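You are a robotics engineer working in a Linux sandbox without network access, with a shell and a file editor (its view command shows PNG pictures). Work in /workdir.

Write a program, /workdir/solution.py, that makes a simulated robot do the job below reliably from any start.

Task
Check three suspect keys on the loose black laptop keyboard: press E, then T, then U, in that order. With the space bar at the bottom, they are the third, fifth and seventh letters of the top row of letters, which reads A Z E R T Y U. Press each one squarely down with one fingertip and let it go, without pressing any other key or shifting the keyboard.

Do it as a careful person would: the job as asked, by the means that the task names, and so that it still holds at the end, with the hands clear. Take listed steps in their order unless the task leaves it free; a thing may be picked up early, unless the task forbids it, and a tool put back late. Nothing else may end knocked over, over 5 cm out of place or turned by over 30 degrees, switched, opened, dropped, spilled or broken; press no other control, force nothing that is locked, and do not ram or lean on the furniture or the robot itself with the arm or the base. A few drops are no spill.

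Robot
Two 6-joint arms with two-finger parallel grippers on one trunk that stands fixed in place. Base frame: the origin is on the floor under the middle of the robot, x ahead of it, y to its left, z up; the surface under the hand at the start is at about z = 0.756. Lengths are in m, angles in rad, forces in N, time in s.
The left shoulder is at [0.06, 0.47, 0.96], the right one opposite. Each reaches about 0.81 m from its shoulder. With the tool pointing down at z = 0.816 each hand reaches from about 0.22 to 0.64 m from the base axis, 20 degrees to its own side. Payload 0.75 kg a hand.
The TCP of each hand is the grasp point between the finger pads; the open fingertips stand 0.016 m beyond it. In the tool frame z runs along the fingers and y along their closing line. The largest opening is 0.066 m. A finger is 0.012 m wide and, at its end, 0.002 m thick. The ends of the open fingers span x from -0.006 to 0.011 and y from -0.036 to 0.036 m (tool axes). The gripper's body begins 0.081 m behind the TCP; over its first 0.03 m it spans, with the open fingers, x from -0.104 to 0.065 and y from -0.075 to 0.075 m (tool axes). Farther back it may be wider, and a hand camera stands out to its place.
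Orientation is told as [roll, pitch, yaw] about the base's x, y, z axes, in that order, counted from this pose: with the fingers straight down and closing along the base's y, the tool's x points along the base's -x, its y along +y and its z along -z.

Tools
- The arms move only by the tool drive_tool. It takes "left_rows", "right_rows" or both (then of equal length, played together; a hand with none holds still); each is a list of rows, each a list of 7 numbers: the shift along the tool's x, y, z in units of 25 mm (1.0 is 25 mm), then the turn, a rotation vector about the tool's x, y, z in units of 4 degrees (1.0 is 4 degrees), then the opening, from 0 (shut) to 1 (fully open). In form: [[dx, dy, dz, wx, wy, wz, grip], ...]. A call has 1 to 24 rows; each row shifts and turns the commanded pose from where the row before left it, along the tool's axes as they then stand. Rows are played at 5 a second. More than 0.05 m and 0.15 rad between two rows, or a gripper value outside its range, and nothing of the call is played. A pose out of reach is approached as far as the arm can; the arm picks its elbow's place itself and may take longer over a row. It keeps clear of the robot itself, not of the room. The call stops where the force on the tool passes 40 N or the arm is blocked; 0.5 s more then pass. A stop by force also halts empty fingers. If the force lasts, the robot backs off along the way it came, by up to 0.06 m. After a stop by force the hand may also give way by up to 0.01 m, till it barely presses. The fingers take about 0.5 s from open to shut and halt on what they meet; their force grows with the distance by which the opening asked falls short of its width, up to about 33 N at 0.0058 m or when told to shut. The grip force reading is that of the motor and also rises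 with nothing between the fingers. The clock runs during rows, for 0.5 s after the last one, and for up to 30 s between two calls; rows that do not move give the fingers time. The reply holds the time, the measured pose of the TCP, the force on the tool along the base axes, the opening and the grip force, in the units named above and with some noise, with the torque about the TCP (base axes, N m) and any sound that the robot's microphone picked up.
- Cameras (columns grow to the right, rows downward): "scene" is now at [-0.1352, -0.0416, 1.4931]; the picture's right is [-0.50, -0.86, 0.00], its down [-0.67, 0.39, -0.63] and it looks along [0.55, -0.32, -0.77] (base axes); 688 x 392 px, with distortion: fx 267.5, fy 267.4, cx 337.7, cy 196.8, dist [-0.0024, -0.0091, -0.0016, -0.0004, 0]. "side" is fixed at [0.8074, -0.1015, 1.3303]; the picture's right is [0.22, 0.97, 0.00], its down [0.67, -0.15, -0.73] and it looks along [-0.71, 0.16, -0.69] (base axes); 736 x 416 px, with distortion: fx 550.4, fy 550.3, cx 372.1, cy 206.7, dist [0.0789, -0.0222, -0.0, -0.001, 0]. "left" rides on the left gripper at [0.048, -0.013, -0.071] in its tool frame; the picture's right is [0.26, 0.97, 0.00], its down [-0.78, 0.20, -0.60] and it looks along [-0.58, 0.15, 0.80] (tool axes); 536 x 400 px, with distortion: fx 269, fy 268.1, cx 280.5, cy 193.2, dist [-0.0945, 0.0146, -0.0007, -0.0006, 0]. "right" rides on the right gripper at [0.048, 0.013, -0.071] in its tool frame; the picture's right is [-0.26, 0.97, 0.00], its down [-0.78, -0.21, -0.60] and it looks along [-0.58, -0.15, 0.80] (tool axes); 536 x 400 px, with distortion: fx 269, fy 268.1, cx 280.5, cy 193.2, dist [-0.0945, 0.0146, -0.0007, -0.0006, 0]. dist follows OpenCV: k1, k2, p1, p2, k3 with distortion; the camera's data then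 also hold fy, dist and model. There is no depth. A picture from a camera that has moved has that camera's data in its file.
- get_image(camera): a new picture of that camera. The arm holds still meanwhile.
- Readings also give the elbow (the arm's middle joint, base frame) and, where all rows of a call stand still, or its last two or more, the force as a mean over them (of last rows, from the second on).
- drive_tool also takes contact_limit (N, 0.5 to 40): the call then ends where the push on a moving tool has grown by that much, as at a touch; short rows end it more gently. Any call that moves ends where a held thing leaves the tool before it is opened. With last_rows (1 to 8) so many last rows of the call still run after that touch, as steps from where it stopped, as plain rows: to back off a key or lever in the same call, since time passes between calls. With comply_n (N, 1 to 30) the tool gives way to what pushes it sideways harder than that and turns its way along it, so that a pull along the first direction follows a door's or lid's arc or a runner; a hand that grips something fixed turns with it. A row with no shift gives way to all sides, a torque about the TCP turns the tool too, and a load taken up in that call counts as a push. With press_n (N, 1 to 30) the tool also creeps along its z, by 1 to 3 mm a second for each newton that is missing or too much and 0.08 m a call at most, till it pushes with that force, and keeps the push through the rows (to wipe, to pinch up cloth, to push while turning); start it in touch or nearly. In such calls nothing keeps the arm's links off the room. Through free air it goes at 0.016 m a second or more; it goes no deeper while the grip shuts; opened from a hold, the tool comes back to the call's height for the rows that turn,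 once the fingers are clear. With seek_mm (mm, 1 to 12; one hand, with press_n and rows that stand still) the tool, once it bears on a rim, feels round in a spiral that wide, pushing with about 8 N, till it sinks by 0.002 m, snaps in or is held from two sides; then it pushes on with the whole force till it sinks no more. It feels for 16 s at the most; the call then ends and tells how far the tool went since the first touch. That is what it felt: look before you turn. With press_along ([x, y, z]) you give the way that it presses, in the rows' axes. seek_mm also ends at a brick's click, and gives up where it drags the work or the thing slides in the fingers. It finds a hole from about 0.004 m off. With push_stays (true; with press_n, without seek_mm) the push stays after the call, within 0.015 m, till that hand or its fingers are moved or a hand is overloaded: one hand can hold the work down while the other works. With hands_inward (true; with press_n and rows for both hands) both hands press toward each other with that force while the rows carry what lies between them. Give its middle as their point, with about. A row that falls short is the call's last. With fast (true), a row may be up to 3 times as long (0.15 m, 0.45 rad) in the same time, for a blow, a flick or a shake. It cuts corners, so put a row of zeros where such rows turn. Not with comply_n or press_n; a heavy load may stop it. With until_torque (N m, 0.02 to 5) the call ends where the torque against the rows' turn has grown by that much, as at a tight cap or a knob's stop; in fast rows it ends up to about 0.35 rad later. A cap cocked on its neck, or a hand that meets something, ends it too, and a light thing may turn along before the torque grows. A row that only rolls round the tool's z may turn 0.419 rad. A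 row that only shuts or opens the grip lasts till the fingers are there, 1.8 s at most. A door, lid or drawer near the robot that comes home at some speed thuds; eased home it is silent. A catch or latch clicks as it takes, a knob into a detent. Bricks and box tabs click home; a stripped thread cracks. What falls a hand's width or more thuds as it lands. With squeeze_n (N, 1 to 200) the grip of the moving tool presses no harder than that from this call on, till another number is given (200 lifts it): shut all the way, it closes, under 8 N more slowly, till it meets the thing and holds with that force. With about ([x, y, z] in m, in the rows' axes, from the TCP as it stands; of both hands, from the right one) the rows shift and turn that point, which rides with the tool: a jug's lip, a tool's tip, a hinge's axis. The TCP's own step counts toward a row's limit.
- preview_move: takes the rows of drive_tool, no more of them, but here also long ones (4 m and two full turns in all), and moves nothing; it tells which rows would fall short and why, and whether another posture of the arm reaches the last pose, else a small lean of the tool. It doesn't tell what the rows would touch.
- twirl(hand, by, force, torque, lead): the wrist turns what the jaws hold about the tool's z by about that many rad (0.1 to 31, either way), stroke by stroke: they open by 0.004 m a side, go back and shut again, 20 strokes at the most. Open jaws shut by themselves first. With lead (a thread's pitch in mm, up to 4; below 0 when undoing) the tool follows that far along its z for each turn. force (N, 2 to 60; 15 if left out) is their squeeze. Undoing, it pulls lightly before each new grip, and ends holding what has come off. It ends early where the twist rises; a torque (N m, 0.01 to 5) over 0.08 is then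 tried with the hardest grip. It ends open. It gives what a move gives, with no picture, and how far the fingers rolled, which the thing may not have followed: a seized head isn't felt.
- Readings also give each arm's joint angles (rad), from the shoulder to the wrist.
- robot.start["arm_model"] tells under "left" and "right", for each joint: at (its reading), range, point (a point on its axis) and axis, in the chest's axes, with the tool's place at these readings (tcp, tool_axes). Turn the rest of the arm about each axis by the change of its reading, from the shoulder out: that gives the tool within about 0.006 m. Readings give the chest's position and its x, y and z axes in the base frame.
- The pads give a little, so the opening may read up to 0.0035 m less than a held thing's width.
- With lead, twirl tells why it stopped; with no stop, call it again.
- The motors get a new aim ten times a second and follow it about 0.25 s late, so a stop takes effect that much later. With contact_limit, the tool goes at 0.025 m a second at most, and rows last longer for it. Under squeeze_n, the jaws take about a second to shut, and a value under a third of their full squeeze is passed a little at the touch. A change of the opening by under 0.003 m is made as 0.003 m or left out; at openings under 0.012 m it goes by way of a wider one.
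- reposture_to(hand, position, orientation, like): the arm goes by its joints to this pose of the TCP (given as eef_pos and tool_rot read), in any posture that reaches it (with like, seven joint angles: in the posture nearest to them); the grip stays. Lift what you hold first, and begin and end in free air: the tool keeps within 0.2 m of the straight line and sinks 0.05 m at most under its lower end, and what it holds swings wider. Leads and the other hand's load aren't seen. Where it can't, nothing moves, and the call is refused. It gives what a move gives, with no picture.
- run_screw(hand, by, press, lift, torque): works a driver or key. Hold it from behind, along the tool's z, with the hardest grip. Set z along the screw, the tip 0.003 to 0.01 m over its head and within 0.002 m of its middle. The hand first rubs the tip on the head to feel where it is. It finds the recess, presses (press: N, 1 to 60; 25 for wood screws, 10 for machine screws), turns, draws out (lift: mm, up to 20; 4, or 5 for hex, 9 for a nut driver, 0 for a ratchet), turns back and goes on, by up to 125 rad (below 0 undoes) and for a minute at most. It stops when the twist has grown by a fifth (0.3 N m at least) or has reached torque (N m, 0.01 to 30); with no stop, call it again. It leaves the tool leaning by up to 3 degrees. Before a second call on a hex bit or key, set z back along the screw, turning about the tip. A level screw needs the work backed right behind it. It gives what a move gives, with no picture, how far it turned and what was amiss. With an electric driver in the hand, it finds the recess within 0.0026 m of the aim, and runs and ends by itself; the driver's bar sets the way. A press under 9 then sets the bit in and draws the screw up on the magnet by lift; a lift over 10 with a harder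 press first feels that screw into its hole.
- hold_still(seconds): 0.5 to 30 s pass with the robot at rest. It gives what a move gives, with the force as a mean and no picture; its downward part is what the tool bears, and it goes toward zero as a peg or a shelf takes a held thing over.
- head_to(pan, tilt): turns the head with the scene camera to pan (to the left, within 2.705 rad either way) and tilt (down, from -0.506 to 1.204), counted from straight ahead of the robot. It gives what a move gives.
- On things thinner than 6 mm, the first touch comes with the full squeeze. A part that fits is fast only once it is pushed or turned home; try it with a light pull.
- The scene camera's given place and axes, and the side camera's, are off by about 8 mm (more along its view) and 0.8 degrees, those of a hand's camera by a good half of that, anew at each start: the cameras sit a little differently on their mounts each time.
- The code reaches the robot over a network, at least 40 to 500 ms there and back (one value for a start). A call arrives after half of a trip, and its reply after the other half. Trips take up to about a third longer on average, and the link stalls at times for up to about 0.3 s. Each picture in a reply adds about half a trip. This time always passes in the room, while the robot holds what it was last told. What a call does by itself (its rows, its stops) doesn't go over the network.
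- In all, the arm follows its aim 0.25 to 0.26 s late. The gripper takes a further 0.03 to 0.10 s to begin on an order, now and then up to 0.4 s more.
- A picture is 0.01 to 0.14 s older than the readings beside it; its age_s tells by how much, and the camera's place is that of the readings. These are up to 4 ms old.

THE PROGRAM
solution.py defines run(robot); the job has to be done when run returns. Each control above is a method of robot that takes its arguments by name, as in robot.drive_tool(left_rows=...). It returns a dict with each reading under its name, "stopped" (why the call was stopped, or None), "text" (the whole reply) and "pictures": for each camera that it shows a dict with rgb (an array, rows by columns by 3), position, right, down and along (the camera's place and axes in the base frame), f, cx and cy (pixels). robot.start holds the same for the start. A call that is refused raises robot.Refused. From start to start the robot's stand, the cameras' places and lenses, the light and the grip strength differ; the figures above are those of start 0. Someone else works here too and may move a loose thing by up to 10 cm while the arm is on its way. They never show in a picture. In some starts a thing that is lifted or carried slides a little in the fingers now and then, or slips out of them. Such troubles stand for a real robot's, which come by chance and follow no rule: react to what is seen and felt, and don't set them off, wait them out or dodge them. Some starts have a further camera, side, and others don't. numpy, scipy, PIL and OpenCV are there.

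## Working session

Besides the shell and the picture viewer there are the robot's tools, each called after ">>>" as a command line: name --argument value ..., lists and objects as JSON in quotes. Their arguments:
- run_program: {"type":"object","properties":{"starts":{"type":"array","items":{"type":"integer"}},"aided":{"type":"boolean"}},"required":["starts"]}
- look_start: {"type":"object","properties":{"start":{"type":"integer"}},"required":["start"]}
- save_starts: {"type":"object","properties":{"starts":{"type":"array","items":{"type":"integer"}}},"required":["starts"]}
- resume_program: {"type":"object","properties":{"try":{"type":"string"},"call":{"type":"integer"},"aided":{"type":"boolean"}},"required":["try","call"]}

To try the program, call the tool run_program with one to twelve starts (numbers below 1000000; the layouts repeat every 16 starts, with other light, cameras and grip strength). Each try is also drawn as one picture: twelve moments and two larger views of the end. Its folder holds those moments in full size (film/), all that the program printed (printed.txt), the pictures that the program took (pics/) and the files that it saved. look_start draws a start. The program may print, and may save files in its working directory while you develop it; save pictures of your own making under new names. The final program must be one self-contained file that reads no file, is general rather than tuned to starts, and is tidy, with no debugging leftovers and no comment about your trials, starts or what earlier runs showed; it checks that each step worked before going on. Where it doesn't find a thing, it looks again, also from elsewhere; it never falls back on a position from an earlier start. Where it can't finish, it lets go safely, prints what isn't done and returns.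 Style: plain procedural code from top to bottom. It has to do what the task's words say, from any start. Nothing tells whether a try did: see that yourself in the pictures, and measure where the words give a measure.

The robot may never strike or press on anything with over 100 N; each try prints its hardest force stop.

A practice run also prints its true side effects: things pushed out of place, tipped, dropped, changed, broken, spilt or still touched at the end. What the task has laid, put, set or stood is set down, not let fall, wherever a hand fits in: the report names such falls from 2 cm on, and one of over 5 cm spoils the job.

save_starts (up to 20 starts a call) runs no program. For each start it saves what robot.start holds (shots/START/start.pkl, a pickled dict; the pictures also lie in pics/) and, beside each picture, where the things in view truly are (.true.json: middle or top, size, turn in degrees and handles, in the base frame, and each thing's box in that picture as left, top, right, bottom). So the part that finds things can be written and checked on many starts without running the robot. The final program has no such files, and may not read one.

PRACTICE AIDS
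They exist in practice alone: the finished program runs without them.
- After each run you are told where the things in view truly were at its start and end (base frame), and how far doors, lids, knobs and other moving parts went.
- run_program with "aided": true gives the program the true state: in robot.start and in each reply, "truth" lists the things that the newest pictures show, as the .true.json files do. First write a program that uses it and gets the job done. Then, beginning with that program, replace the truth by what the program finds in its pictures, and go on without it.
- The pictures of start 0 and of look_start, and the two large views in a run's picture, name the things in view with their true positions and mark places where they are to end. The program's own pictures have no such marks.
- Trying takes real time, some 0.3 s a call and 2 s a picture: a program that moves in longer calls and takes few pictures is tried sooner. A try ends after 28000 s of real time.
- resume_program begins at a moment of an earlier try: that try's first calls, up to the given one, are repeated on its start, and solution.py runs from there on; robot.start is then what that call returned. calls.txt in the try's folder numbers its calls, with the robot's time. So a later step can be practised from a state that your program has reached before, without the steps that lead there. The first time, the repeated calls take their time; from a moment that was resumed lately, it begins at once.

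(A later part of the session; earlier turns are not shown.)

>>> run_program --starts '[21,24,26,28,29,31]'

```text
start 21: the program ran to its end; ended at 76 s after 63 calls; force stops 0; side effects: none; picture: runs/009_start21/film.png
truly, at the start (base frame, m): e key middle [0.509, 0.668, 0.767], slid to -0.0 (shut 0.0, open 0.002); t key middle [0.538, 0.644, 0.767], slid to -0.0 (shut 0.0, open 0.002); u key middle [0.566, 0.621, 0.767], slid to -0.0 (shut 0.0, open 0.002); space key middle [0.51, 0.594, 0.767], slid to -0.0 (shut 0.0, open 0.002); bottom row fourth key middle [0.469, 0.628, 0.767], slid to -0.0 (shut 0.0, open 0.002); bottom row sixth key middle [0.552, 0.559, 0.767], slid to -0.0 (shut 0.0, open 0.002); bottom row third key middle [0.454, 0.64, 0.767], slid to -0.0 (shut 0.0, open 0.002); bottom row seventh key middle [0.566, 0.548, 0.767], slid to -0.0 (shut 0.0, open 0.002); bottom row second key middle [0.44, 0.652, 0.767], slid to -0.0 (shut 0.0, open 0.002); b key middle [0.524, 0.606, 0.767], slid to -0.0 (shut 0.0, open 0.002); v key middle [0.51, 0.618, 0.767], slid to -0.0 (shut 0.0, open 0.002); bottom row eighth key middle [0.58, 0.536, 0.767], slid to -0.0 (shut 0.0, open 0.002); n key middle [0.539, 0.595, 0.767], slid to -0.0 (shut 0.0, open 0.002); c key middle [0.496, 0.63, 0.767], slid to -0.0 (shut 0.0, open 0.002); lower row ninth key middle [0.553, 0.583, 0.767], slid to -0.0 (shut 0.0, open 0.002); x key middle [0.481, 0.642, 0.767], slid to -0.0 (shut 0.0, open 0.002)
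truly, at the end (base frame, m): e key middle [0.509, 0.668, 0.767], slid to -0.0 (shut 0.0, open 0.002); t key middle [0.538, 0.644, 0.767], slid to -0.0 (shut 0.0, open 0.002); u key middle [0.566, 0.621, 0.767], slid to -0.0 (shut 0.0, open 0.002); space key middle [0.51, 0.594, 0.767], slid to -0.0 (shut 0.0, open 0.002); bottom row sixth key middle [0.552, 0.559, 0.767], slid to -0.0 (shut 0.0, open 0.002); bottom row fourth key middle [0.469, 0.628, 0.767], slid to -0.0 (shut 0.0, open 0.002); bottom row seventh key middle [0.566, 0.548, 0.767], slid to -0.0 (shut 0.0, open 0.002); bottom row third key middle [0.454, 0.64, 0.767], slid to -0.0 (shut 0.0, open 0.002); bottom row eighth key middle [0.58, 0.536, 0.767], slid to -0.0 (shut 0.0, open 0.002); bottom row second key middle [0.44, 0.652, 0.767], slid to -0.0 (shut 0.0, open 0.002); bottom row ninth key middle [0.594, 0.524, 0.767], slid to -0.0 (shut 0.0, open 0.002); bottom row first key middle [0.424, 0.665, 0.767], slid to -0.0 (shut 0.0, open 0.002); b key middle [0.524, 0.606, 0.767], slid to -0.0 (shut 0.0, open 0.002); n key middle [0.539, 0.595, 0.767], slid to -0.0 (shut 0.0, open 0.002); v key middle [0.51, 0.618, 0.767], slid to -0.0 (shut 0.0, open 0.002); lower row ninth key middle [0.553, 0.583, 0.767], slid to -0.0 (shut 0.0, open 0.002)
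truly, parts that move: e key slides from 0 (shut) to 2 (open) mm: -0 at the start, -0 to 1.6 on the way, -0 at the end; t key slides from 0 (shut) to 2 (open) mm: -0 at the start, -0 to 1.6 on the way, -0 at the end; u key slides from 0 (shut) to 2 (open) mm: -0 at the start, -0 to 1.6 on the way, -0 at the end; space key slides from 0 (shut) to 2 (open) mm: -0 at the start, -0 to -0 on the way, -0 at the end; bottom row fourth key slides from 0 (shut) to 2 (open) mm: -0 at the start, -0 to -0 on the way, -0 at the end; bottom row sixth key slides from 0 (shut) to 2 (open) mm: -0 at the start, -0 to -0 on the way, -0 at the end; bottom row third key slides from 0 (shut) to 2 (open) mm: -0 at the start, -0 to -0 on the way, -0 at the end; bottom row seventh key slides from 0 (shut) to 2 (open) mm: -0 at the start, -0 to -0 on the way, -0 at the end
try E left down tip [ 0.1 -1.5 -0.7] lean 13
try T left down tip [ 0.9  0.3 -0.8] lean 13
try U left down tip [ 0.8  0.5 -0.7] lean 14
heard ['click', 'click', 'click'] Fmax 20 clock 75.5 calls 64

start 24: the program ran to its end; ended at 84 s after 82 calls; force stops 0; side effects: none; picture: runs/009_start24/film.png
truly, at the start (base frame, m): e key middle [0.472, 0.009, 0.769], slid to -0.0 (shut 0.0, open 0.002); t key middle [0.467, -0.028, 0.769], slid to -0.0 (shut 0.0, open 0.002); u key middle [0.463, -0.065, 0.769], slid to -0.0 (shut 0.0, open 0.002); bottom row thirteenth key middle [0.386, -0.233, 0.769], slid to -0.0 (shut 0.0, open 0.002); bottom row twelfth key middle [0.389, -0.206, 0.769], slid to -0.0 (shut 0.0, open 0.002); lower row fifteenth key middle [0.407, -0.217, 0.769], slid to -0.0 (shut 0.0, open 0.002); lower row sixteenth key middle [0.404, -0.235, 0.769], slid to -0.0 (shut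 0.0, open 0.002); lower row seventeenth key middle [0.393, -0.253, 0.769], slid to -0.0 (shut 0.0, open 0.002); bottom row eleventh key middle [0.392, -0.178, 0.769], slid to -0.0 (shut 0.0, open 0.002); lower row fourteenth key middle [0.409, -0.199, 0.769], slid to -0.0 (shut 0.0, open 0.002); home row fifteenth key middle [0.425, -0.219, 0.769], slid to -0.0 (shut 0.0, open 0.002); home row sixteenth key middle [0.423, -0.238, 0.769], slid to -0.0 (shut 0.0, open 0.002); bottom row tenth key middle [0.394, -0.159, 0.769], slid to -0.0 (shut 0.0, open 0.002); home row fourteenth key middle [0.428, -0.201, 0.769], slid to -0.0 (shut 0.0, open 0.002); lower row thirteenth key middle [0.413, -0.164, 0.769], slid to -0.0 (shut 0.0, open 0.002); upper row eighteenth key middle [0.43, -0.257, 0.769], slid to -0.0 (shut 0.0, open 0.002)
truly, at the end (base frame, m): e key middle [0.471, 0.008, 0.769], slid to -0.0 (shut 0.0, open 0.002); t key middle [0.467, -0.028, 0.769], slid to -0.0 (shut 0.0, open 0.002); u key middle [0.462, -0.065, 0.769], slid to -0.0 (shut 0.0, open 0.002); lower row seventeenth key middle [0.392, -0.253, 0.769], slid to -0.0 (shut 0.0, open 0.002); bottom row thirteenth key middle [0.385, -0.234, 0.769], slid to -0.0 (shut 0.0, open 0.002); lower row sixteenth key middle [0.404, -0.236, 0.769], slid to -0.0 (shut 0.0, open 0.002); upper row eighteenth key middle [0.43, -0.258, 0.769], slid to -0.0 (shut 0.0, open 0.002); home row sixteenth key middle [0.423, -0.238, 0.769], slid to -0.0 (shut 0.0, open 0.002); bottom row twelfth key middle [0.389, -0.206, 0.769], slid to -0.0 (shut 0.0, open 0.002); lower row fifteenth key middle [0.406, -0.217, 0.769], slid to -0.0 (shut 0.0, open 0.002); home row fifteenth key middle [0.425, -0.22, 0.769], slid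 to -0.0 (shut 0.0, open 0.002); upper row seventeenth key middle [0.442, -0.24, 0.769], slid to -0.0 (shut 0.0, open 0.002); lower row fourteenth key middle [0.408, -0.199, 0.769], slid to -0.0 (shut 0.0, open 0.002); number row eighteenth key middle [0.458, -0.261, 0.769], slid to -0.0 (shut 0.0, open 0.002); bottom row eleventh key middle [0.392, -0.178, 0.769], slid to -0.0 (shut 0.0, open 0.002); upper row sixteenth key middle [0.444, -0.222, 0.769], slid to -0.0 (shut 0.0, open 0.002)
truly, parts that move: e key slides from 0 (shut) to 2 (open) mm: -0 at the start, -0 to 1.6 on the way, -0 at the end; t key slides from 0 (shut) to 2 (open) mm: -0 at the start, -0 to 1.6 on the way, -0 at the end; u key slides from 0 (shut) to 2 (open) mm: -0 at the start, -0 to 1.6 on the way, -0 at the end; bottom row thirteenth key slides from 0 (shut) to 2 (open) mm: -0 at the start, -0 to -0 on the way, -0 at the end; bottom row twelfth key slides from 0 (shut) to 2 (open) mm: -0 at the start, -0 to -0 on the way, -0 at the end; lower row fifteenth key slides from 0 (shut) to 2 (open) mm: -0 at the start, -0 to -0 on the way, -0 at the end; lower row sixteenth key slides from 0 (shut) to 2 (open) mm: -0 at the start, -0 to -0 on the way, -0 at the end; lower row seventeenth key slides from 0 (shut) to 2 (open) mm: -0 at the start, -0 to -0 on the way, -0 at the end
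try E left down tip [-0.0 -1.4 -2.0] lean 19
try T right down tip [ 0.0  0.1 -1.9] lean 15
try U right down tip [ 0.9  1.1 -1.8] lean 13
heard ['click', 'click', 'click'] Fmax 30 clock 84.3 calls 83

start 26: the program ran to its end; ended at 122 s after 91 calls; force stops 0; side effects: none; picture: runs/009_start26/film.png
truly, at the start (base frame, m): e key middle [0.468, 0.007, 0.757], slid to -0.0 (shut 0.0, open 0.002); t key middle [0.465, -0.03, 0.757], slid to -0.0 (shut 0.0, open 0.002); u key middle [0.462, -0.067, 0.757], slid to -0.0 (shut 0.0, open 0.002); bottom row twelfth key middle [0.393, -0.211, 0.757], slid to -0.0 (shut 0.0, open 0.002); bottom row thirteenth key middle [0.391, -0.238, 0.757], slid to -0.0 (shut 0.0, open 0.002); bottom row eleventh key middle [0.396, -0.183, 0.757], slid to -0.0 (shut 0.0, open 0.002); lower row fifteenth key middle [0.412, -0.221, 0.757], slid to -0.0 (shut 0.0, open 0.002); lower row seventeenth key middle [0.399, -0.258, 0.757], slid to -0.0 (shut 0.0, open 0.002); lower row sixteenth key middle [0.41, -0.24, 0.757], slid to -0.0 (shut 0.0, open 0.002); lower row fourteenth key middle [0.413, -0.203, 0.757], slid to -0.0 (shut 0.0, open 0.002); bottom row tenth key middle [0.397, -0.164, 0.757], slid to -0.0 (shut 0.0, open 0.002); home row fifteenth key middle [0.43, -0.223, 0.757], slid to -0.0 (shut 0.0, open 0.002); home row sixteenth key middle [0.429, -0.241, 0.757], slid to -0.0 (shut 0.0, open 0.002); home row fourteenth key middle [0.432, -0.204, 0.757], slid to -0.0 (shut 0.0, open 0.002); lower row thirteenth key middle [0.416, -0.168, 0.757], slid to -0.0 (shut 0.0, open 0.002); bottom row ninth key middle [0.399, -0.146, 0.757], slid to -0.0 (shut 0.0, open 0.002)
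truly, at the end (base frame, m): e key middle [0.467, 0.006, 0.757], slid to -0.0 (shut 0.0, open 0.002); t key middle [0.465, -0.031, 0.757], slid to -0.0 (shut 0.0, open 0.002); u key middle [0.462, -0.068, 0.757], slid to -0.0 (shut 0.0, open 0.002); lower row seventeenth key middle [0.399, -0.258, 0.757], slid to -0.0 (shut 0.0, open 0.002); bottom row thirteenth key middle [0.391, -0.239, 0.757], slid to -0.0 (shut 0.0, open 0.002); lower row sixteenth key middle [0.41, -0.24, 0.757], slid to -0.0 (shut 0.0, open 0.002); bottom row twelfth key middle [0.393, -0.211, 0.757], slid to -0.0 (shut 0.0, open 0.002); upper row eighteenth key middle [0.437, -0.261, 0.757], slid to -0.0 (shut 0.0, open 0.002); lower row fifteenth key middle [0.411, -0.222, 0.757], slid to -0.0 (shut 0.0, open 0.002); home row sixteenth key middle [0.429, -0.242, 0.757], slid to -0.0 (shut 0.0, open 0.002); home row fifteenth key middle [0.43, -0.223, 0.757], slid to -0.0 (shut 0.0, open 0.002); lower row fourteenth key middle [0.413, -0.203, 0.757], slid to -0.0 (shut 0.0, open 0.002); upper row seventeenth key middle [0.448, -0.243, 0.757], slid to -0.0 (shut 0.0, open 0.002); bottom row eleventh key middle [0.395, -0.183, 0.757], slid to -0.0 (shut 0.0, open 0.002); number row eighteenth key middle [0.465, -0.263, 0.757], slid to -0.0 (shut 0.0, open 0.002); home row fourteenth key middle [0.432, -0.205, 0.757], slid to -0.0 (shut 0.0, open 0.002)
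truly, parts that move: e key slides from 0 (shut) to 2 (open) mm: -0 at the start, -0 to 1.6 on the way, -0 at the end; t key slides from 0 (shut) to 2 (open) mm: -0 at the start, -0 to 1.6 on the way, -0 at the end; u key slides from 0 (shut) to 2 (open) mm: -0 at the start, -0 to 1.6 on the way, -0 at the end; bottom row twelfth key slides from 0 (shut) to 2 (open) mm: -0 at the start, -0 to -0 on the way, -0 at the end; bottom row thirteenth key slides from 0 (shut) to 2 (open) mm: -0 at the start, -0 to -0 on the way, -0 at the end; bottom row eleventh key slides from 0 (shut) to 2 (open) mm: -0 at the start, -0 to -0 on the way, -0 at the end; lower row fifteenth key slides from 0 (shut) to 2 (open) mm: -0 at the start, -0 to -0 on the way, -0 at the end; lower row seventeenth key slides from 0 (shut) to 2 (open) mm: -0 at the start, -0 to -0 on the way, -0 at the end
try E left down tip [-0.7 -1.0 -1.4] lean 18
SEE none 28/0.0 27/-0.4 25/-0.0
try T right NOT DOWN None
try T right down tip [ 0.5 -1.4 -1.5] lean 16
try U right down tip [-0.7  0.8 -1.8] lean 14
heard ['click', 'click', 'click'] Fmax 32 clock 121.4 calls 92

start 28: the program ran to its end; ended at 86 s after 72 calls; force stops 0; side effects: none; picture: runs/009_start28/film.png
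truly, at the start (base frame, m): e key middle [0.49, 0.033, 0.77], slid to -0.0 (shut 0.0, open 0.002); t key middle [0.49, -0.004, 0.77], slid to -0.0 (shut 0.0, open 0.002); u key middle [0.491, -0.041, 0.77], slid to -0.0 (shut 0.0, open 0.002); bottom row twelfth key middle [0.436, -0.19, 0.77], slid to -0.0 (shut 0.0, open 0.002); bottom row thirteenth key middle [0.437, -0.218, 0.77], slid to -0.0 (shut 0.0, open 0.002); bottom row eleventh key middle [0.436, -0.162, 0.77], slid to -0.0 (shut 0.0, open 0.002); lower row seventeenth key middle [0.446, -0.237, 0.77], slid to -0.0 (shut 0.0, open 0.002); lower row fifteenth key middle [0.455, -0.199, 0.77], slid to -0.0 (shut 0.0, open 0.002); bottom row tenth key middle [0.436, -0.144, 0.77], slid to -0.0 (shut 0.0, open 0.002); lower row sixteenth key middle [0.456, -0.218, 0.77], slid to -0.0 (shut 0.0, open 0.002); lower row fourteenth key middle [0.455, -0.181, 0.77], slid to -0.0 (shut 0.0, open 0.002); bottom row ninth key middle [0.435, -0.125, 0.77], slid to -0.0 (shut 0.0, open 0.002); lower row thirteenth key middle [0.455, -0.146, 0.77], slid to -0.0 (shut 0.0, open 0.002); home row fifteenth key middle [0.474, -0.199, 0.77], slid to -0.0 (shut 0.0, open 0.002); home row sixteenth key middle [0.474, -0.218, 0.77], slid to -0.0 (shut 0.0, open 0.002); home row fourteenth key middle [0.474, -0.18, 0.77], slid to -0.0 (shut 0.0, open 0.002)
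truly, at the end (base frame, m): e key middle [0.49, 0.033, 0.77], slid to -0.0 (shut 0.0, open 0.002); t key middle [0.49, -0.004, 0.77], slid to -0.0 (shut 0.0, open 0.002); u key middle [0.491, -0.041, 0.77], slid to -0.0 (shut 0.0, open 0.002); lower row seventeenth key middle [0.446, -0.237, 0.77], slid to -0.0 (shut 0.0, open 0.002); bottom row thirteenth key middle [0.437, -0.218, 0.77], slid to -0.0 (shut 0.0, open 0.002); lower row sixteenth key middle [0.456, -0.218, 0.77], slid to -0.0 (shut 0.0, open 0.002); bottom row twelfth key middle [0.436, -0.19, 0.77], slid to -0.0 (shut 0.0, open 0.002); lower row fifteenth key middle [0.455, -0.199, 0.77], slid to -0.0 (shut 0.0, open 0.002); upper row eighteenth key middle [0.484, -0.236, 0.77], slid to -0.0 (shut 0.0, open 0.002); home row sixteenth key middle [0.475, -0.218, 0.77], slid to -0.0 (shut 0.0, open 0.002); lower row fourteenth key middle [0.455, -0.181, 0.77], slid to -0.0 (shut 0.0, open 0.002); bottom row eleventh key middle [0.436, -0.163, 0.77], slid to -0.0 (shut 0.0, open 0.002); home row fifteenth key middle [0.474, -0.199, 0.77], slid to -0.0 (shut 0.0, open 0.002); upper row seventeenth key middle [0.493, -0.217, 0.77], slid to -0.0 (shut 0.0, open 0.002); home row fourteenth key middle [0.474, -0.181, 0.77], slid to -0.0 (shut 0.0, open 0.002); bottom row tenth key middle [0.436, -0.144, 0.77], slid to -0.0 (shut 0.0, open 0.002)
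truly, parts that move: e key slides from 0 (shut) to 2 (open) mm: -0 at the start, -0 to 1.6 on the way, -0 at the end; t key slides from 0 (shut) to 2 (open) mm: -0 at the start, -0 to 1.6 on the way, -0 at the end; u key slides from 0 (shut) to 2 (open) mm: -0 at the start, -0 to 1.6 on the way, -0 at the end; bottom row twelfth key slides from 0 (shut) to 2 (open) mm: -0 at the start, -0 to -0 on the way, -0 at the end; bottom row thirteenth key slides from 0 (shut) to 2 (open) mm: -0 at the start, -0 to -0 on the way, -0 at the end; bottom row eleventh key slides from 0 (shut) to 2 (open) mm: -0 at the start, -0 to -0 on the way, -0 at the end; lower row seventeenth key slides from 0 (shut) to 2 (open) mm: -0 at the start, -0 to -0 on the way, -0 at the end; lower row fifteenth key slides from 0 (shut) to 2 (open) mm: -0 at the start, -0 to -0 on the way, -0 at the end
try E left down tip [ 1.6 -0.7 -1.8] lean 19
try T left down tip [-0.4 -1.8 -1.8] lean 24
try U right down tip [ 0.5 -1.0 -1.7] lean 17
heard ['click', 'click', 'click'] Fmax 33 clock 85.5 calls 73

start 29: the program ran to its end; ended at 105 s after 89 calls; force stops 0; side effects: none; picture: runs/009_start29/film.png
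truly, at the start (base frame, m): e key middle [0.486, 0.033, 0.772], slid to -0.0 (shut 0.0, open 0.002); t key middle [0.483, -0.004, 0.772], slid to -0.0 (shut 0.0, open 0.002); u key middle [0.479, -0.04, 0.772], slid to -0.0 (shut 0.0, open 0.002); bottom row first key middle [0.436, 0.102, 0.772], slid to -0.0 (shut 0.0, open 0.002); lower row first key middle [0.454, 0.099, 0.772], slid to -0.0 (shut 0.0, open 0.002); bottom row second key middle [0.434, 0.081, 0.772], slid to -0.0 (shut 0.0, open 0.002); lower row second key middle [0.452, 0.078, 0.772], slid to -0.0 (shut 0.0, open 0.002); home row first key middle [0.473, 0.093, 0.772], slid to -0.0 (shut 0.0, open 0.002); bottom row third key middle [0.432, 0.063, 0.772], slid to -0.0 (shut 0.0, open 0.002); w key middle [0.451, 0.06, 0.772], slid to -0.0 (shut 0.0, open 0.002); upper row first key middle [0.492, 0.093, 0.772], slid to -0.0 (shut 0.0, open 0.002); q key middle [0.47, 0.067, 0.772], slid to -0.0 (shut 0.0, open 0.002); bottom row fourth key middle [0.43, 0.044, 0.772], slid to -0.0 (shut 0.0, open 0.002); a key middle [0.49, 0.07, 0.772], slid to -0.0 (shut 0.0, open 0.002); number row first key middle [0.511, 0.096, 0.772], slid to -0.0 (shut 0.0, open 0.002); x key middle [0.449, 0.042, 0.772], slid to -0.0 (shut 0.0, open 0.002)
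truly, at the end (base frame, m): e key middle [0.486, 0.033, 0.772], slid to -0.0 (shut 0.0, open 0.002); t key middle [0.483, -0.004, 0.772], slid to -0.0 (shut 0.0, open 0.002); u key middle [0.479, -0.041, 0.772], slid to -0.0 (shut 0.0, open 0.002); lower row seventeenth key middle [0.414, -0.23, 0.772], slid to -0.0 (shut 0.0, open 0.002); bottom row thirteenth key middle [0.406, -0.211, 0.772], slid to -0.0 (shut 0.0, open 0.002); lower row sixteenth key middle [0.425, -0.213, 0.772], slid to -0.0 (shut 0.0, open 0.002); upper row eighteenth key middle [0.451, -0.234, 0.772], slid to -0.0 (shut 0.0, open 0.002); bottom row twelfth key middle [0.409, -0.183, 0.772], slid to -0.0 (shut 0.0, open 0.002); home row sixteenth key middle [0.444, -0.214, 0.772], slid to -0.0 (shut 0.0, open 0.002); lower row fifteenth key middle [0.427, -0.194, 0.772], slid to -0.0 (shut 0.0, open 0.002); home row fifteenth key middle [0.446, -0.196, 0.772], slid to -0.0 (shut 0.0, open 0.002); upper row seventeenth key middle [0.463, -0.216, 0.772], slid to -0.0 (shut 0.0, open 0.002); lower row fourteenth key middle [0.428, -0.176, 0.772], slid to -0.0 (shut 0.0, open 0.002); number row eighteenth key middle [0.48, -0.236, 0.772], slid to -0.0 (shut 0.0, open 0.002); bottom row eleventh key middle [0.411, -0.155, 0.772], slid to -0.0 (shut 0.0, open 0.002); upper row sixteenth key middle [0.464, -0.198, 0.772], slid to -0.0 (shut 0.0, open 0.002)
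truly, parts that move: e key slides from 0 (shut) to 2 (open) mm: -0 at the start, -0 to 1.6 on the way, -0 at the end; t key slides from 0 (shut) to 2 (open) mm: -0 at the start, -0 to 1.2 on the way, -0 at the end; u key slides from 0 (shut) to 2 (open) mm: -0 at the start, -0 to 1.6 on the way, -0 at the end; bottom row first key slides from 0 (shut) to 2 (open) mm: -0 at the start, -0 to -0 on the way, -0 at the end; lower row first key slides from 0 (shut) to 2 (open) mm: -0 at the start, -0 to -0 on the way, -0 at the end; bottom row second key slides from 0 (shut) to 2 (open) mm: -0 at the start, -0 to -0 on the way, -0 at the end; lower row second key slides from 0 (shut) to 2 (open) mm: -0 at the start, -0 to -0 on the way, -0 at the end; home row first key slides from 0 (shut) to 2 (open) mm: -0 at the start, -0 to -0 on the way, -0 at the end
SEE none 40/-0.1 38/-0.1 36/-0.2
try E left down tip [ 0.4 -0.1 -1.1] lean 16
try T left NOT DOWN tip [0.4 3.4 0.6] lean 21
try T left down tip [-2.2  1.7 -0.3] lean 22
try U right down tip [ 0.2  0.4 -0.7] lean 14
heard ['click', 'click', 'click'] Fmax 34 clock 105.2 calls 90

start 31: the program ran to its end; ended at 78 s after 70 calls; force stops 0; side effects: none; picture: runs/009_start31/film.png
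truly, at the start (base frame, m): e key middle [0.485, 0.025, 0.771], slid to -0.0 (shut 0.0, open 0.002); t key middle [0.482, -0.012, 0.771], slid to -0.0 (shut 0.0, open 0.002); u key middle [0.478, -0.049, 0.771], slid to -0.0 (shut 0.0, open 0.002); bottom row tenth key middle [0.412, -0.145, 0.771], slid to -0.0 (shut 0.0, open 0.002); bottom row ninth key middle [0.414, -0.127, 0.771], slid to -0.0 (shut 0.0, open 0.002); bottom row eleventh key middle [0.41, -0.164, 0.771], slid to -0.0 (shut 0.0, open 0.002); bottom row eighth key middle [0.415, -0.108, 0.771], slid to -0.0 (shut 0.0, open 0.002); bottom row seventh key middle [0.417, -0.09, 0.771], slid to -0.0 (shut 0.0, open 0.002); bottom row twelfth key middle [0.407, -0.191, 0.771], slid to -0.0 (shut 0.0, open 0.002); lower row thirteenth key middle [0.43, -0.149, 0.771], slid to -0.0 (shut 0.0, open 0.002); lower row twelfth key middle [0.434, -0.115, 0.771], slid to -0.0 (shut 0.0, open 0.002); bottom row sixth key middle [0.419, -0.071, 0.771], slid to -0.0 (shut 0.0, open 0.002); lower row fourteenth key middle [0.427, -0.184, 0.771], slid to -0.0 (shut 0.0, open 0.002); lower row eleventh key middle [0.436, -0.096, 0.771], slid to -0.0 (shut 0.0, open 0.002); bottom row thirteenth key middle [0.405, -0.219, 0.771], slid to -0.0 (shut 0.0, open 0.002); lower row fifteenth key middle [0.425, -0.202, 0.771], slid to -0.0 (shut 0.0, open 0.002)
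truly, at the end (base frame, m): e key middle [0.485, 0.025, 0.771], slid to -0.0 (shut 0.0, open 0.002); t key middle [0.482, -0.012, 0.771], slid to -0.0 (shut 0.0, open 0.002); u key middle [0.478, -0.049, 0.771], slid to -0.0 (shut 0.0, open 0.002); lower row seventeenth key middle [0.412, -0.238, 0.771], slid to -0.0 (shut 0.0, open 0.002); bottom row thirteenth key middle [0.405, -0.219, 0.771], slid to -0.0 (shut 0.0, open 0.002); lower row sixteenth key middle [0.424, -0.221, 0.771], slid to -0.0 (shut 0.0, open 0.002); upper row eighteenth key middle [0.45, -0.242, 0.771], slid to -0.0 (shut 0.0, open 0.002); bottom row twelfth key middle [0.407, -0.191, 0.771], slid to -0.0 (shut 0.0, open 0.002); home row sixteenth key middle [0.442, -0.223, 0.771], slid to -0.0 (shut 0.0, open 0.002); lower row fifteenth key middle [0.425, -0.202, 0.771], slid to -0.0 (shut 0.0, open 0.002); home row fifteenth key middle [0.444, -0.204, 0.771], slid to -0.0 (shut 0.0, open 0.002); upper row seventeenth key middle [0.461, -0.224, 0.771], slid to -0.0 (shut 0.0, open 0.002); lower row fourteenth key middle [0.427, -0.184, 0.771], slid to -0.0 (shut 0.0, open 0.002); number row eighteenth key middle [0.478, -0.245, 0.771], slid to -0.0 (shut 0.0, open 0.002); bottom row eleventh key middle [0.41, -0.164, 0.771], slid to -0.0 (shut 0.0, open 0.002); upper row sixteenth key middle [0.463, -0.206, 0.771], slid to -0.0 (shut 0.0, open 0.002)
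truly, parts that move: e key slides from 0 (shut) to 2 (open) mm: -0 at the start, -0 to 1.3 on the way, -0 at the end; t key slides from 0 (shut) to 2 (open) mm: -0 at the start, -0 to 1.6 on the way, -0 at the end; u key slides from 0 (shut) to 2 (open) mm: -0 at the start, -0 to 1.6 on the way, -0 at the end; bottom row tenth key slides from 0 (shut) to 2 (open) mm: -0 at the start, -0 to -0 on the way, -0 at the end; bottom row ninth key slides from 0 (shut) to 2 (open) mm: -0 at the start, -0 to -0 on the way, -0 at the end; bottom row eleventh key slides from 0 (shut) to 2 (open) mm: -0 at the start, -0 to -0 on the way, -0 at the end; bottom row eighth key slides from 0 (shut) to 2 (open) mm: -0 at the start, -0 to -0 on the way, -0 at the end; bottom row seventh key slides from 0 (shut) to 2 (open) mm: -0 at the start, -0 to -0 on the way, -0 at the end
try E left down tip [-0.0 -1.0 -1.1] lean 19
try T left down tip [-0.3 -1.4 -0.9] lean 22
try U right down tip [ 1.4  0.6 -1.3] lean 13
heard ['click', 'click', 'click'] Fmax 33 clock 78.3 calls 71
```

```bash
cd /workdir; cut -c1-210 runs/009_start29/trace.txt
```

```text
glimpse (array([492.1,  26.1, 763.0]), -95)
  mount [ 4.2 -1.5 -1.0] [0.85, 0.71]
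SEE none 40/-0.1 38/-0.1 36/-0.2
glimpse (array([492.0,  26.1, 763.0]), -95)
  mount [ 4.2 -1.5 -1.0] [0.85, 0.71, 0.73]
  SEE left E tip [ 20.6 -37.8 146.1] way [-31.6 153.2  42.9] idle 24.2 lean 20.9 E at [491.3  15.3 778.5] rot [-96.4  -1.8   2.8] fits 42/1.1 39/-0.1 37/-0.1
  mount [ 4.2 -1.2 -1.0] [0.84, 0.71, 0.72, 0.8]
  SEE left E tip [ 35.7  -9.8 134.0] way [ -1.1 135.6  32.6] idle 7.9 lean 21.3 E at [490.3  16.6 777.4] rot [-96.4  -2.4   2.5] fits 40/1.3 36/-0.2 34/-0.1
  mount [ 4.2 -1.2 -1.0] [0.84, 0.71, 0.72, 0.8, 0.67]
  SEE left E tip [10.5 -4.1 91.2] way [-17.0  97.3  11.0] idle 13.7 lean 19.1 E at [488.4  19.2 776.2] rot [-96.5  -2.1   2.9] fits 34/1.7 31/0.0 29/-0.0
      swing [ 0.7 22.2 -0.4] went [ 2.0 24.9 -0.4] F 27 
      swing [-2.8  0.0 -0.1] went [-3.0 -0.4  0.9] F 29 
  SEE left E tip [ 7.7 12.4 32.0] way [ 5.4 32.1 -1.9] idle 14.4 lean 20.2 E at [484.7  21.8 775.9] rot [-96.4  -2.0   2.6] fits 26/1.8 24/0.2 23/-0.3
      swing [ 5.4 15.1 -1.9] went [ 4.9 15.4 -0.5] F 29 
  SEE left E tip [ 2.1  6.3 16.2] way [ 0.9 16.9 -2.2] idle 12.7 lean 17.8 E at [483.5  21.9 775.7] rot [-96.4  -1.5   3.1] fits 28/1.9 26/0.2 25/-0.3
      swing [ 0.9  8.9 -2.2] went [-0.2  8.1 -2.7] F 23 
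  SEE left E tip [2.8 2.9 8.6] way [1.1 8.9 0.4] idle 12.1 lean 16.9 E at [483.3  22.0 775.6] rot [-96.4  -1.5   3.2] fits 26/1.9 24/0.1 23/-0.3
      swing [0.0 1.5 0.0] went [-0.0  0.1  0.0] F 9 
      swing [0.0 1.5 0.0] went [-0.1  0.5  0.1] F 7 
      swing [0.0 1.5 0.0] went [-0.2  1.9 -0.1] F 11 
      swing [0.0 1.5 0.0] went [-0.2  0.1 -0.2] F 6 
      swing [0.0 1.5 0.0] went [1.1 3.7 0.1] F 9 
      swing [0.0 1.5 0.0] went [-0.2  0.1  0.0] F 5 
      swing [0.0 1.5 0.0] went [ 0.8  3.4 -0.1] F 26 CLICK
      swing [0.0 1.5 0.0] went [-0.2  0.0  0.0] F 6 CLICK
      swing [  0.0 -70.0   0.0] went [  1.8 -40.9  -0.1] F 32 CLICK
    lift 45 went [ 5.8 -6.2 39.7]
  SEE left E tip [ 0.4 -0.1 -1.1] way [ 0.6 -1.3  0.3] idle 11.5 lean 15.9 E at [482.8  22.1 775.8] rot [-96.5  -1.4   3.1] fits 24/1.7 22/-0.2 22/-0.2
try E left down tip [ 0.4 -0.1 -1.1] lean 16
E pressed and let go
      swing [ 2.4 32.1 -1.8] went [ 2.2 14.1 -3.6] F 30 
      swing [-1.2 18.8  1.7] went [-1.7 19.2  0.5] F 30 
  SEE left T tip [ 5.0  4.7 33.0] way [-3.3 35.4  1.2] idle 16.6 lean 23.4 E at [484.4  20.3 776.6] rot [-96.4  -1.4   3.4] fits 29/2.2 27/-0.2 27/-0.5
      swing [-3.3 18.4  1.2] went [-4.1 15.8  1.0] F 12 
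  SEE left T tip [ 4.8  5.4 19.2] way [ 1.3 19.7  0.1] idle 16.2 lean 22.8 E at [483.9  20.8 776.1] rot [-96.6  -1.9   3.0] fits 28/2.3 26/-0.3 25/-0.1
      swing [ 1.3 11.7  0.1] went [ 1.8 13.7  0.8] F 30 
  SEE left T tip [0.8 2.7 5.6] way [ 0.7  5.8 -1.1] idle 15.0 lean 21.0 E at [482.7  21.4 775.9] rot [-96.6  -1.9   3.3] fits 27/2.2 26/-0.4 24/-0.6
      swing [0.0 1.5 0.0] went [-0.6  1.5 -0.2] F 31 
      swing [0.0 1.5 0.0] went [-0.7  0.7  0.0] F 5 
      swing [0.0 1.5 0.0] went [0.2 3.2 0.4] F 30 
      swing [0.0 1.5 0.0] went [-0.0  0.2  0.4] F 11 
      swing [0.0 1.5 0.0] went [-1.5  0.8  0.0] F 10 
      swing [  0.0 -70.0   0.0] went [  1.8 -37.8   0.0] F 15 
    lift 45 went [ 4.8 -5.6 36.4]
  SEE left T tip [0.4 3.4 0.6] way [ 2.9 -0.2 -2.0] idle 14.7 lean 20.6 E at [482.8  21.2 775.6] rot [-96.7  -2.0   3.6] fits 25/2.3 24/-0.3 23/-0.6
try T left NOT DOWN tip [0.4 3.4 0.6] lean 21
      swing [ 3.6 25.8 -0.5] went [4.4 2.0 0.0] F 18 
      swing [-1.3 24.1 -0.6] went [-1.3 16.3 -1.0] F 6 
      swing [-1.3  8.4  0.5] went [ 0.8 12.5  0.0] F 29 
      swing [-2.8  0.0  0.4] went [-3.4  0.3 -0.1] F 18 
  SEE left T tip [ 5.6  4.7 29.0] way [-1.9 30.9  1.4] idle 17.2 lean 24.2 E at [484.8  20.0 776.6] rot [-96.5  -1.8   3.3] fits 29/2.4 27/-0.3 26/-0.6
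      swing [-1.9 13.9  1.4] went [-2.9 11.0  1.3] F 23 
  SEE left T tip [ 6.1  6.8 21.6] way [ 2.9 21.6  0.2] idle 17.4 lean 24.6 E at [483.3  21.8 774.5] rot [-96.6  -1.6   2.8] fits 27/2.2 26/-0.3 25/-0.1
      swing [ 2.9 13.6  0.2] went [ 2.0 12.3  0.7] F 5 
  SEE left T tip [1.8 3.1 7.4] way [ 1.1  7.5 -0.6] idle 15.9 lean 22.3 E at [483.3  21.7 776.0] rot [-96.7  -1.9   3.5] fits 26/2.1 26/-0.4 24/-0.6
      swing [0.0 1.5 0.0] went [0.2 0.0 0.5] F 6 
      swing [0.0 1.5 0.0] went [ 0.1  0.9 -0.2] F 6 
      swing [0.0 1.5 0.0] went [-0.7  2.3  0.0] F 8 
      swing [0.0 1.5 0.0] went [1.6 4.1 0.7] F 24 
      swing [0.0 1.5 0.0] went [-0.0  0.5  0.3] F 6 CLICK
      swing [0.0 1.5 0.0] went [ 0.0 -0.0  0.0] F 5 CLICK
      swing [  0.0 -70.0   0.0] went [  2.2 -37.4  -1.2] F 18 CLICK
    lift 45 went [ 3.7 -6.0 35.8]
  SEE left T tip [-2.2  1.7 -0.3] way [-0.1 -0.3 -2.8] idle 15.4 lean 21.6 E at [482.6  21.1 776.1] rot [-96.6  -1.8   3.4] fits 27/2.2 26/-0.3 25/-0.6
try T left down tip [-2.2  1.7 -0.3] lean 22
T pressed and let go
      swing [   0.0 -101.8    0.0] went [   8.0 -104.0   -1.1] F 8 CLICK
    lift 76.79999999999995 went [ 7.1 -9.9 99.6]
  mount [ 1.8  0.8 -0.2] [0.84, 0.84]
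  SEE right U tip [ -4.2 -46.9 164.9] way [-32.7 171.2 -38.3] idle 22.1 lean 18.9 E at [482.8  37.8 774.1] rot [-94.1   0.8  -0.3] fits 46/1.9 43/-0.3 43/-0.4
  mount [ 1.8  0.8 -0.2] [0.84, 0.84, 0.83]
  SEE right U tip [-30.3 -21.9 130.3] way [ -1.7 132.3 -32.0] idle 7.4 lean 19.6 E at [483.5  36.8 774.4] rot [-94.2   1.2  -1.1] fits 41/2.3 37/-0.4 37/-0.4
  mount [ 1.8  0.8 -0.2] [0.84, 0.84, 0.83, 0.83]
  SEE right U tip [-5.9 -6.1 89.9] way [-15.6  94.6  -7.7] idle 12.8 lean 17.7 E at [483.5  36.0 773.8] rot [-94.2   0.7  -0.0] fits 36/2.5 35/-0.5 34/0.2
      swing [ 1.9 23.3 -0.6] went [-0.6 24.0 -0.6] F 14 
  SEE right U tip [-8.1  7.6 33.4] way [ 2.4 34.1 -0.6] idle 12.7 lean 17.8 E at [483.4  34.8 772.4] rot [-94.4  -0.8   2.2] fits 30/-0.4 28/-0.8 28/0.1
      swing [ 2.4 17.1 -0.6] went [ 2.9 16.4 -0.4] F 17 
  SEE right U tip [-3.5  2.0 17.3] way [-1.1 18.3 -0.6] idle 11.3 lean 15.6 E at [483.5  34.5 774.1] rot [-94.3   0.8  -0.1] fits 30/2.1 28/-0.4 27/-0.2
      swing [-1.1 10.3 -0.6] went [-1.1  8.6 -0.3] F 17 
  SEE right U tip [-2.5  1.6  9.3] way [ 0.1  9.8 -0.3] idle 11.1 lean 15.3 E at [483.4  34.4 773.9] rot [-94.3   0.7  -0.2] fits 26/1.8 25/-0.1 24/-0.1
      swing [0.0 1.5 0.0] went [-0.3  3.2  0.1] F 5 
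      swing [0.0 1.5 0.0] went [-0.3  0.6 -0.1] F 10 
      swing [0.0 1.5 0.0] went [ 0.4  1.3 -0.4] F 11 
      swing [0.0 1.5 0.0] went [-0.4  0.1 -0.1] F 5 
      swing [0.0 1.5 0.0] went [ 0.4  2.6 -0.1] F 11 
      swing [0.0 1.5 0.0] went [-0.1  0.4 -0.1] F 5 
      swing [0.0 1.5 0.0] went [ 0.0  2.0 -0.1] F 26 CLICK
      swing [0.0 1.5 0.0] went [-0.2  0.0 -0.0] F 7 CLICK
      swing [  0.0 -70.0   0.0] went [  1.2 -38.3  -0.0] F 20 CLICK
    lift 45 went [ 6.4  6.4 37.3]
  SEE right U tip [ 0.2  0.4 -0.7] way [ 0.4 -0.8  0.4] idle 10.4 lean 14.4 E at [483.5  34.3 774.3] rot [-94.4   0.8  -0.4] fits 22/1.8 22/0.2 21/-0.2
try U right down tip [ 0.2  0.4 -0.7] lean 14
U pressed and let go
      swing [   0.0 -107.4    0.0] went [  12.1 -114.7   -0.7] F 23 CLICK
    lift 82.39999999999998 went [  8.8   7.9 111.0]
heard ['click', 'click', 'click'] Fmax 34 clock 105.2 calls 90
```

```bash
cd /workdir && cut -c1-210 runs/009_start26/trace.txt; cat work/spots.py
```

```text
glimpse (array([471.5,  12.7, 763.0]), -94)
  mount [ 5.2 -2.5 -7.2] [0.8, 0.79]
  SEE left E tip [ 15.8 -40.0 162.2] way [-28.7 169.9  39.2] idle 26.7 lean 23.1 E at [467.5   1.9 758.8] rot [-94.8  -0.7   0.1] fits 45/3.5 41/-0.7 39/0.1
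  mount [ 5.2 -2.5 -7.5] [0.8, 0.79, 0.74]
  SEE left E tip [ 32.6 -14.9 130.0] way [ -3.0 132.6  31.2] idle 8.3 lean 22.6 E at [467.0   2.6 758.9] rot [-94.9  -1.2  -0.1] fits 40/4.1 36/-0.4 34/0.1
  mount [ 5.2 -2.5 -7.5] [0.8, 0.79, 0.74, 0.68]
  SEE left E tip [10.3 -6.6 87.0] way [-15.7  92.8  10.5] idle 14.1 lean 19.8 E at [466.7   3.3 758.8] rot [-94.8  -1.1  -0.2] fits 34/3.7 31/-0.2 29/0.1
      swing [ 5.0 28.7 -0.2] went [ 7.4 32.8  0.5] F 15 
      swing [-4.4  0.0 -0.8] went [-4.0  0.8  0.3] F 7 
  SEE left E tip [ 5.6  7.1 29.7] way [ 0.6 30.8 -1.2] idle 14.3 lean 20.2 E at [466.1   3.8 758.6] rot [-94.8  -0.9  -0.0] fits 29/3.3 28/-0.0 27/-0.2
      swing [ 0.6 13.8 -1.2] went [-0.1 11.3 -0.2] F 15 
  SEE left E tip [ 3.6  4.7 18.5] way [ 0.4 19.3 -0.8] idle 14.0 lean 19.7 E at [466.2   3.9 759.0] rot [-94.8  -0.7  -0.1] fits 29/2.7 28/0.0 27/-0.6
      swing [ 0.4 11.3 -0.8] went [ 0.5 10.4 -0.8] F 9 
  SEE left E tip [1.7 2.2 8.4] way [ 0.0  8.8 -0.3] idle 13.3 lean 18.6 E at [465.8   3.9 759.1] rot [-94.8  -0.6   0.2] fits 27/2.5 27/-0.1 26/-0.3
      swing [0.0 1.5 0.0] went [-0.3  1.7 -0.0] F 6 
      swing [0.0 1.5 0.0] went [-0.2  2.6 -0.4] F 8 
      swing [0.0 1.5 0.0] went [ 0.0 -0.0  0.0] F 4 
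      swing [0.0 1.5 0.0] went [ 0.0 -0.0  0.0] F 4 
      swing [0.0 1.5 0.0] went [0.9 3.9 0.0] F 20 
      swing [0.0 1.5 0.0] went [ 0.6  0.3 -0.1] F 16 
      swing [0.0 1.5 0.0] went [-0.4  1.6  0.1] F 27 CLICK
      swing [0.0 1.5 0.0] went [-0.0  0.1  0.0] F 25 CLICK
      swing [  0.0 -70.0   0.0] went [  0.5 -38.0   0.6] F 10 CLICK
    lift 45 went [ 7.2 -7.1 36.8]
  SEE left E tip [-0.7 -1.0 -1.4] way [-0.9 -1.3  0.2] idle 12.7 lean 17.9 E at [466.1   3.8 759.0] rot [-94.7  -0.5   0.0] fits 25/2.2 24/0.0 23/-0.1
try E left down tip [-0.7 -1.0 -1.4] lean 18
E pressed and let go
      swing [   0.0 -122.0    0.0] went [  15.7 -130.7    0.1] F 27 CLICK
    lift 97.0 went [  9.4 -10.3 124.1]
  mount [-0.5 -2.8  5.0] [0.79, 0.9]
  SEE right T tip [-20.3 -50.1 162.0] way [-12.9 168.1 -42.6] idle 25.5 lean 22.4 E at [456.3  -3.2 751.5] rot [-97.6  -0.4  -4.7] fits 44/3.1 39/-0.2 35/-0.0
  mount [-0.2 -2.8  4.5] [0.78, 0.9, 0.81]
  SEE right T tip [-27.5 -23.7 124.9] way [ -0.1 127.4 -26.8] idle 6.8 lean 18.2 E at [460.0  -1.8 755.2] rot [-97.6  -0.2  -4.6] fits 40/4.2 35/-0.5 33/-0.3
  mount [-0.2 -2.8  4.8] [0.78, 0.9, 0.81, 0.84]
  SEE right T tip [ -5.7 -10.4  94.3] way [-14.5  98.9  -5.2] idle 12.7 lean 17.8 E at [463.3  -0.6 756.7] rot [-97.9  -0.0  -5.0] fits 36/4.6 33/-0.6 32/-0.2
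      swing [ 3.0 20.5 -1.2] went [ 1.6 18.9 -1.8] F 5 
SEE none 28/0.0 27/-0.4 25/-0.0
      swing [  0.0 -70.0   0.0] went [  3.2 -38.6  -0.1] F 10 
    lift 45 went [ 4.4  4.2 37.6]
try T right NOT DOWN None
      swing [  0.0 -87.5   0.0] went [  6.5 -93.1  -0.2] F 29 
    lift 62.5 went [ 7.2  7.0 91.6]
glimpse (array([471.7,  12.5, 763.0]), -95)
  mount [-0.5 -2.8  5.2] [0.79, 0.89, 0.8, 0.85, 0.88]
  SEE right T tip [-31.6 -48.0 162.7] way [ -1.3 166.7 -45.8] idle 28.3 lean 25.2 E at [455.8  -3.2 751.2] rot [-97.5  -0.3  -4.8] fits 44/2.8 38/-0.1 34/-0.0
  mount [-0.5 -2.8  5.2] [0.79, 0.89, 0.8, 0.85, 0.88, 0.83]
  SEE right T tip [-28.1 -24.4 131.7] way [  1.0 133.9 -27.1] idle 7.4 lean 19.2 E at [459.6  -2.2 754.2] rot [-97.6  -0.2  -4.7] fits 42/4.0 36/-0.5 34/-0.3
  mount [-0.2 -2.8  4.8] [0.78, 0.9, 0.81, 0.84, 0.87, 0.83, 0.85]
  SEE right T tip [ -2.3 -13.2  86.8] way [-19.4  92.0  -6.1] idle 11.6 lean 16.2 E at [464.3  -0.8 757.1] rot [-97.9   0.0  -4.8] fits 37/4.4 35/-0.5 34/-0.3
      swing [ 3.6 22.1 -0.1] went [ 1.9 20.9 -1.0] F 5 
  SEE right T tip [-7.5 -0.4 35.2] way [-2.3 36.8 -2.5] idle 12.7 lean 17.8 E at [468.8  -1.4 757.6] rot [-98.1  -0.1  -4.7] fits 31/3.7 30/-0.1 28/-0.4
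      swing [-2.3 19.8 -2.5] went [-0.0 21.1 -2.1] F 5 
      swing [-2.8  0.0 -0.5] went [-0.8  3.8 -0.1] F 29 
      swing [-2.1  0.0 -0.3] went [-2.0  0.2 -0.9] F 5 
  SEE right T tip [-2.4 -0.4 11.3] way [-1.4 12.1 -1.1] idle 11.8 lean 16.6 E at [471.1  -1.6 757.6] rot [-98.3  -0.1  -4.8] fits 24/2.5 23/-0.0 21/-0.0
      swing [-1.4  4.1 -1.1] went [-3.9  0.4 -1.1] F 7 
      swing [2.5 3.6 0.0] went [3.3 6.7 0.0] F 26 
  SEE right T tip [-0.5 -0.7  4.4] way [-1.3  4.8 -0.6] idle 11.4 lean 16.0 E at [471.9  -1.7 757.7] rot [-98.4  -0.1  -4.7] fits 25/2.6 24/-0.0 22/-0.0
      swing [0.0 1.5 0.0] went [ 0.1 -0.0 -0.1] F 19 
      swing [0.0 1.5 0.0] went [-0.4  0.1  0.1] F 5 
      swing [0.0 1.5 0.0] went [-0.8  0.2 -0.1] F 10 
      swing [0.0 1.5 0.0] went [1.2 3.4 0.2] F 19 
      swing [0.0 1.5 0.0] went [-0.0  0.3 -0.0] F 6 
      swing [0.0 1.5 0.0] went [-0.1  0.8 -0.0] F 6 
      swing [0.0 1.5 0.0] went [-0.5  1.4 -0.2] F 5 CLICK
      swing [0.0 1.5 0.0] went [-0.1  0.3  0.0] F 26 CLICK
      swing [  0.0 -70.0   0.0] went [  1.3 -35.7   0.0] F 10 CLICK
      swing [  0.0 -35.5   0.0] went [  2.2 -36.5  -0.0] F 12 CLICK
    lift 45 went [11.2 11.3 70.0]
  SEE right T tip [ 0.5 -1.4 -1.5] way [-0.9 -1.3 -0.9] idle 11.1 lean 15.7 E at [472.4  -1.7 757.4] rot [-98.3  -0.3  -4.5] fits 24/2.4 23/-0.1 23/-0.2
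try T right down tip [ 0.5 -1.4 -1.5] lean 16
T pressed and let go
      swing [ 5.5 26.5 -0.9] went [ 6.2  0.8 -1.6] F 9 
      swing [-1.1 25.8  0.6] went [ 0.5 24.1 -0.7] F 8 
      swing [-3.2  2.2  1.4] went [-0.9  3.5  0.5] F 16 
  SEE right U tip [-4.5  3.8 31.9] way [-2.1 33.1  2.1] idle 11.1 lean 15.5 E at [471.5  -1.0 758.3] rot [-98.5   0.0  -4.5] fits 30/3.1 29/-0.5 28/0.0
      swing [-2.1 16.1  2.1] went [-3.0 14.1  1.9] F 11 
  SEE right U tip [-5.0  1.3 18.9] way [-0.3 19.7 -0.9] idle 10.7 lean 15.0 E at [472.9  -1.4 757.9] rot [-98.6  -0.0  -4.6] fits 29/2.3 27/-0.6 27/0.0
      swing [-0.3 11.7 -0.9] went [-0.5 14.1  0.1] F 21 
  SEE right U tip [-2.3 -1.1  5.1] way [-0.3  5.5 -2.0] idle 9.9 lean 13.8 E at [474.0  -1.8 758.0] rot [-98.7  -0.1  -4.5] fits 24/2.1 23/0.2 23/-0.2
      swing [-0.3  0.0 -2.0] went [-0.2  1.6 -0.0] F 24 
      swing [-0.2  0.0 -2.0] went [-0.3 -0.5 -1.4] F 27 
  SEE right U tip [-1.4  0.2  4.1] way [-0.0  4.4 -0.4] idle 9.8 lean 13.7 E at [474.0  -1.6 758.2] rot [-98.7  -0.0  -4.5] fits 24/2.1 23/0.2 23/-0.2
      swing [0.0 1.5 0.0] went [-0.3 -0.7 -0.8] F 16 
      swing [0.0 1.5 0.0] went [-0.7 -0.1  0.1] F 7 
      swing [0.0 1.5 0.0] went [-0.6 -0.1 -0.3] F 8 
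      swing [0.0 1.5 0.0] went [0.9 3.5 0.2] F 12 
      swing [0.0 1.5 0.0] went [ 0.3  1.6 -0.0] F 7 
      swing [0.0 1.5 0.0] went [-0.1  0.0  0.1] F 7 
      swing [0.0 1.5 0.0] went [-0.5  1.4 -0.1] F 6 CLICK
      swing [0.0 1.5 0.0] went [-0.6  0.7  0.0] F 13 CLICK
      swing [  0.0 -70.0   0.0] went [  1.3 -39.7   0.3] F 18 CLICK
    lift 45 went [ 7.9  7.5 38.2]
  SEE right U tip [-0.7  0.8 -1.8] way [ 1.7 -2.1  0.1] idle 9.6 lean 13.6 E at [474.5  -1.8 758.3] rot [-98.7  -0.1  -4.5] fits 20/1.9 19/0.1 19/-0.2
try U right down tip [-0.7  0.8 -1.8] lean 14
U pressed and let go
      swing [   0.0 -124.0    0.0] went [  14.7 -127.9    0.4] F 10 CLICK
    lift 99.0 went [ 11.9  11.5 123.5]
heard ['click', 'click', 'click'] Fmax 32 clock 121.4 calls 92
import sys,pickle; sys.path.insert(0,'.')
import solution as S
from solution import *
def pics(run):
    L=pickle.load(open(f'runs/{run}/log.pkl','rb'))
    return [list(r['pictures'].values())[0] for n,k,r in L if n=='get_image']
def fit(p):
    cam=camera_frame(p); g=frame(cam[:3,:3],cam[:3,3]-[0,0,768]); f,r=candidates(p,g)
    eye=max(f[:8],key=lambda x:x[0]+3*read_letters(p,x[1],r))[1]
    f,r=candidates(p,eye); m,eye=max(f[:8],key=lambda x:x[0]+3*read_letters(p,x[1],r))
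    return eye,r,m
if __name__=='__main__':
  ims=[]
  for a in sys.argv[1:]:
    run,i=a.split(':'); p=pics(run)[int(i)]; eye,r,m=fit(p)
    im=cv2.resize((255*(p['rgb'][...,::-1]/255.)**0.7).astype(np.uint8),None,fx=1.7,fy=1.7,interpolation=cv2.INTER_CUBIC)
    for q in project(p,eye,cast(eye,r)): cv2.circle(im,tuple(((q+.5)*1.7).astype(int).tolist()),11,(0,255,0),1)
    P=np.c_[LEGENDS,np.zeros(len(LEGENDS))];px=project(p,eye,P);ins=unit(P-eye[:3,3])@eye[:3,2]>.5
    for q in px[ins]: cv2.circle(im,tuple(((q+.5)*1.7).astype(int).tolist()),1,(0,0,255),-1)
    cv2.putText(im,'%s %.0f'%(a,m),(5,20),0,.6,(0,255,255),1); ims.append(im)
  while len(ims)%2: ims.append(0*ims[0])
  cv2.imwrite('work/c.png',np.vstack([np.hstack(ims[i:i+2]) for i in range(0,len(ims),2)]))
```

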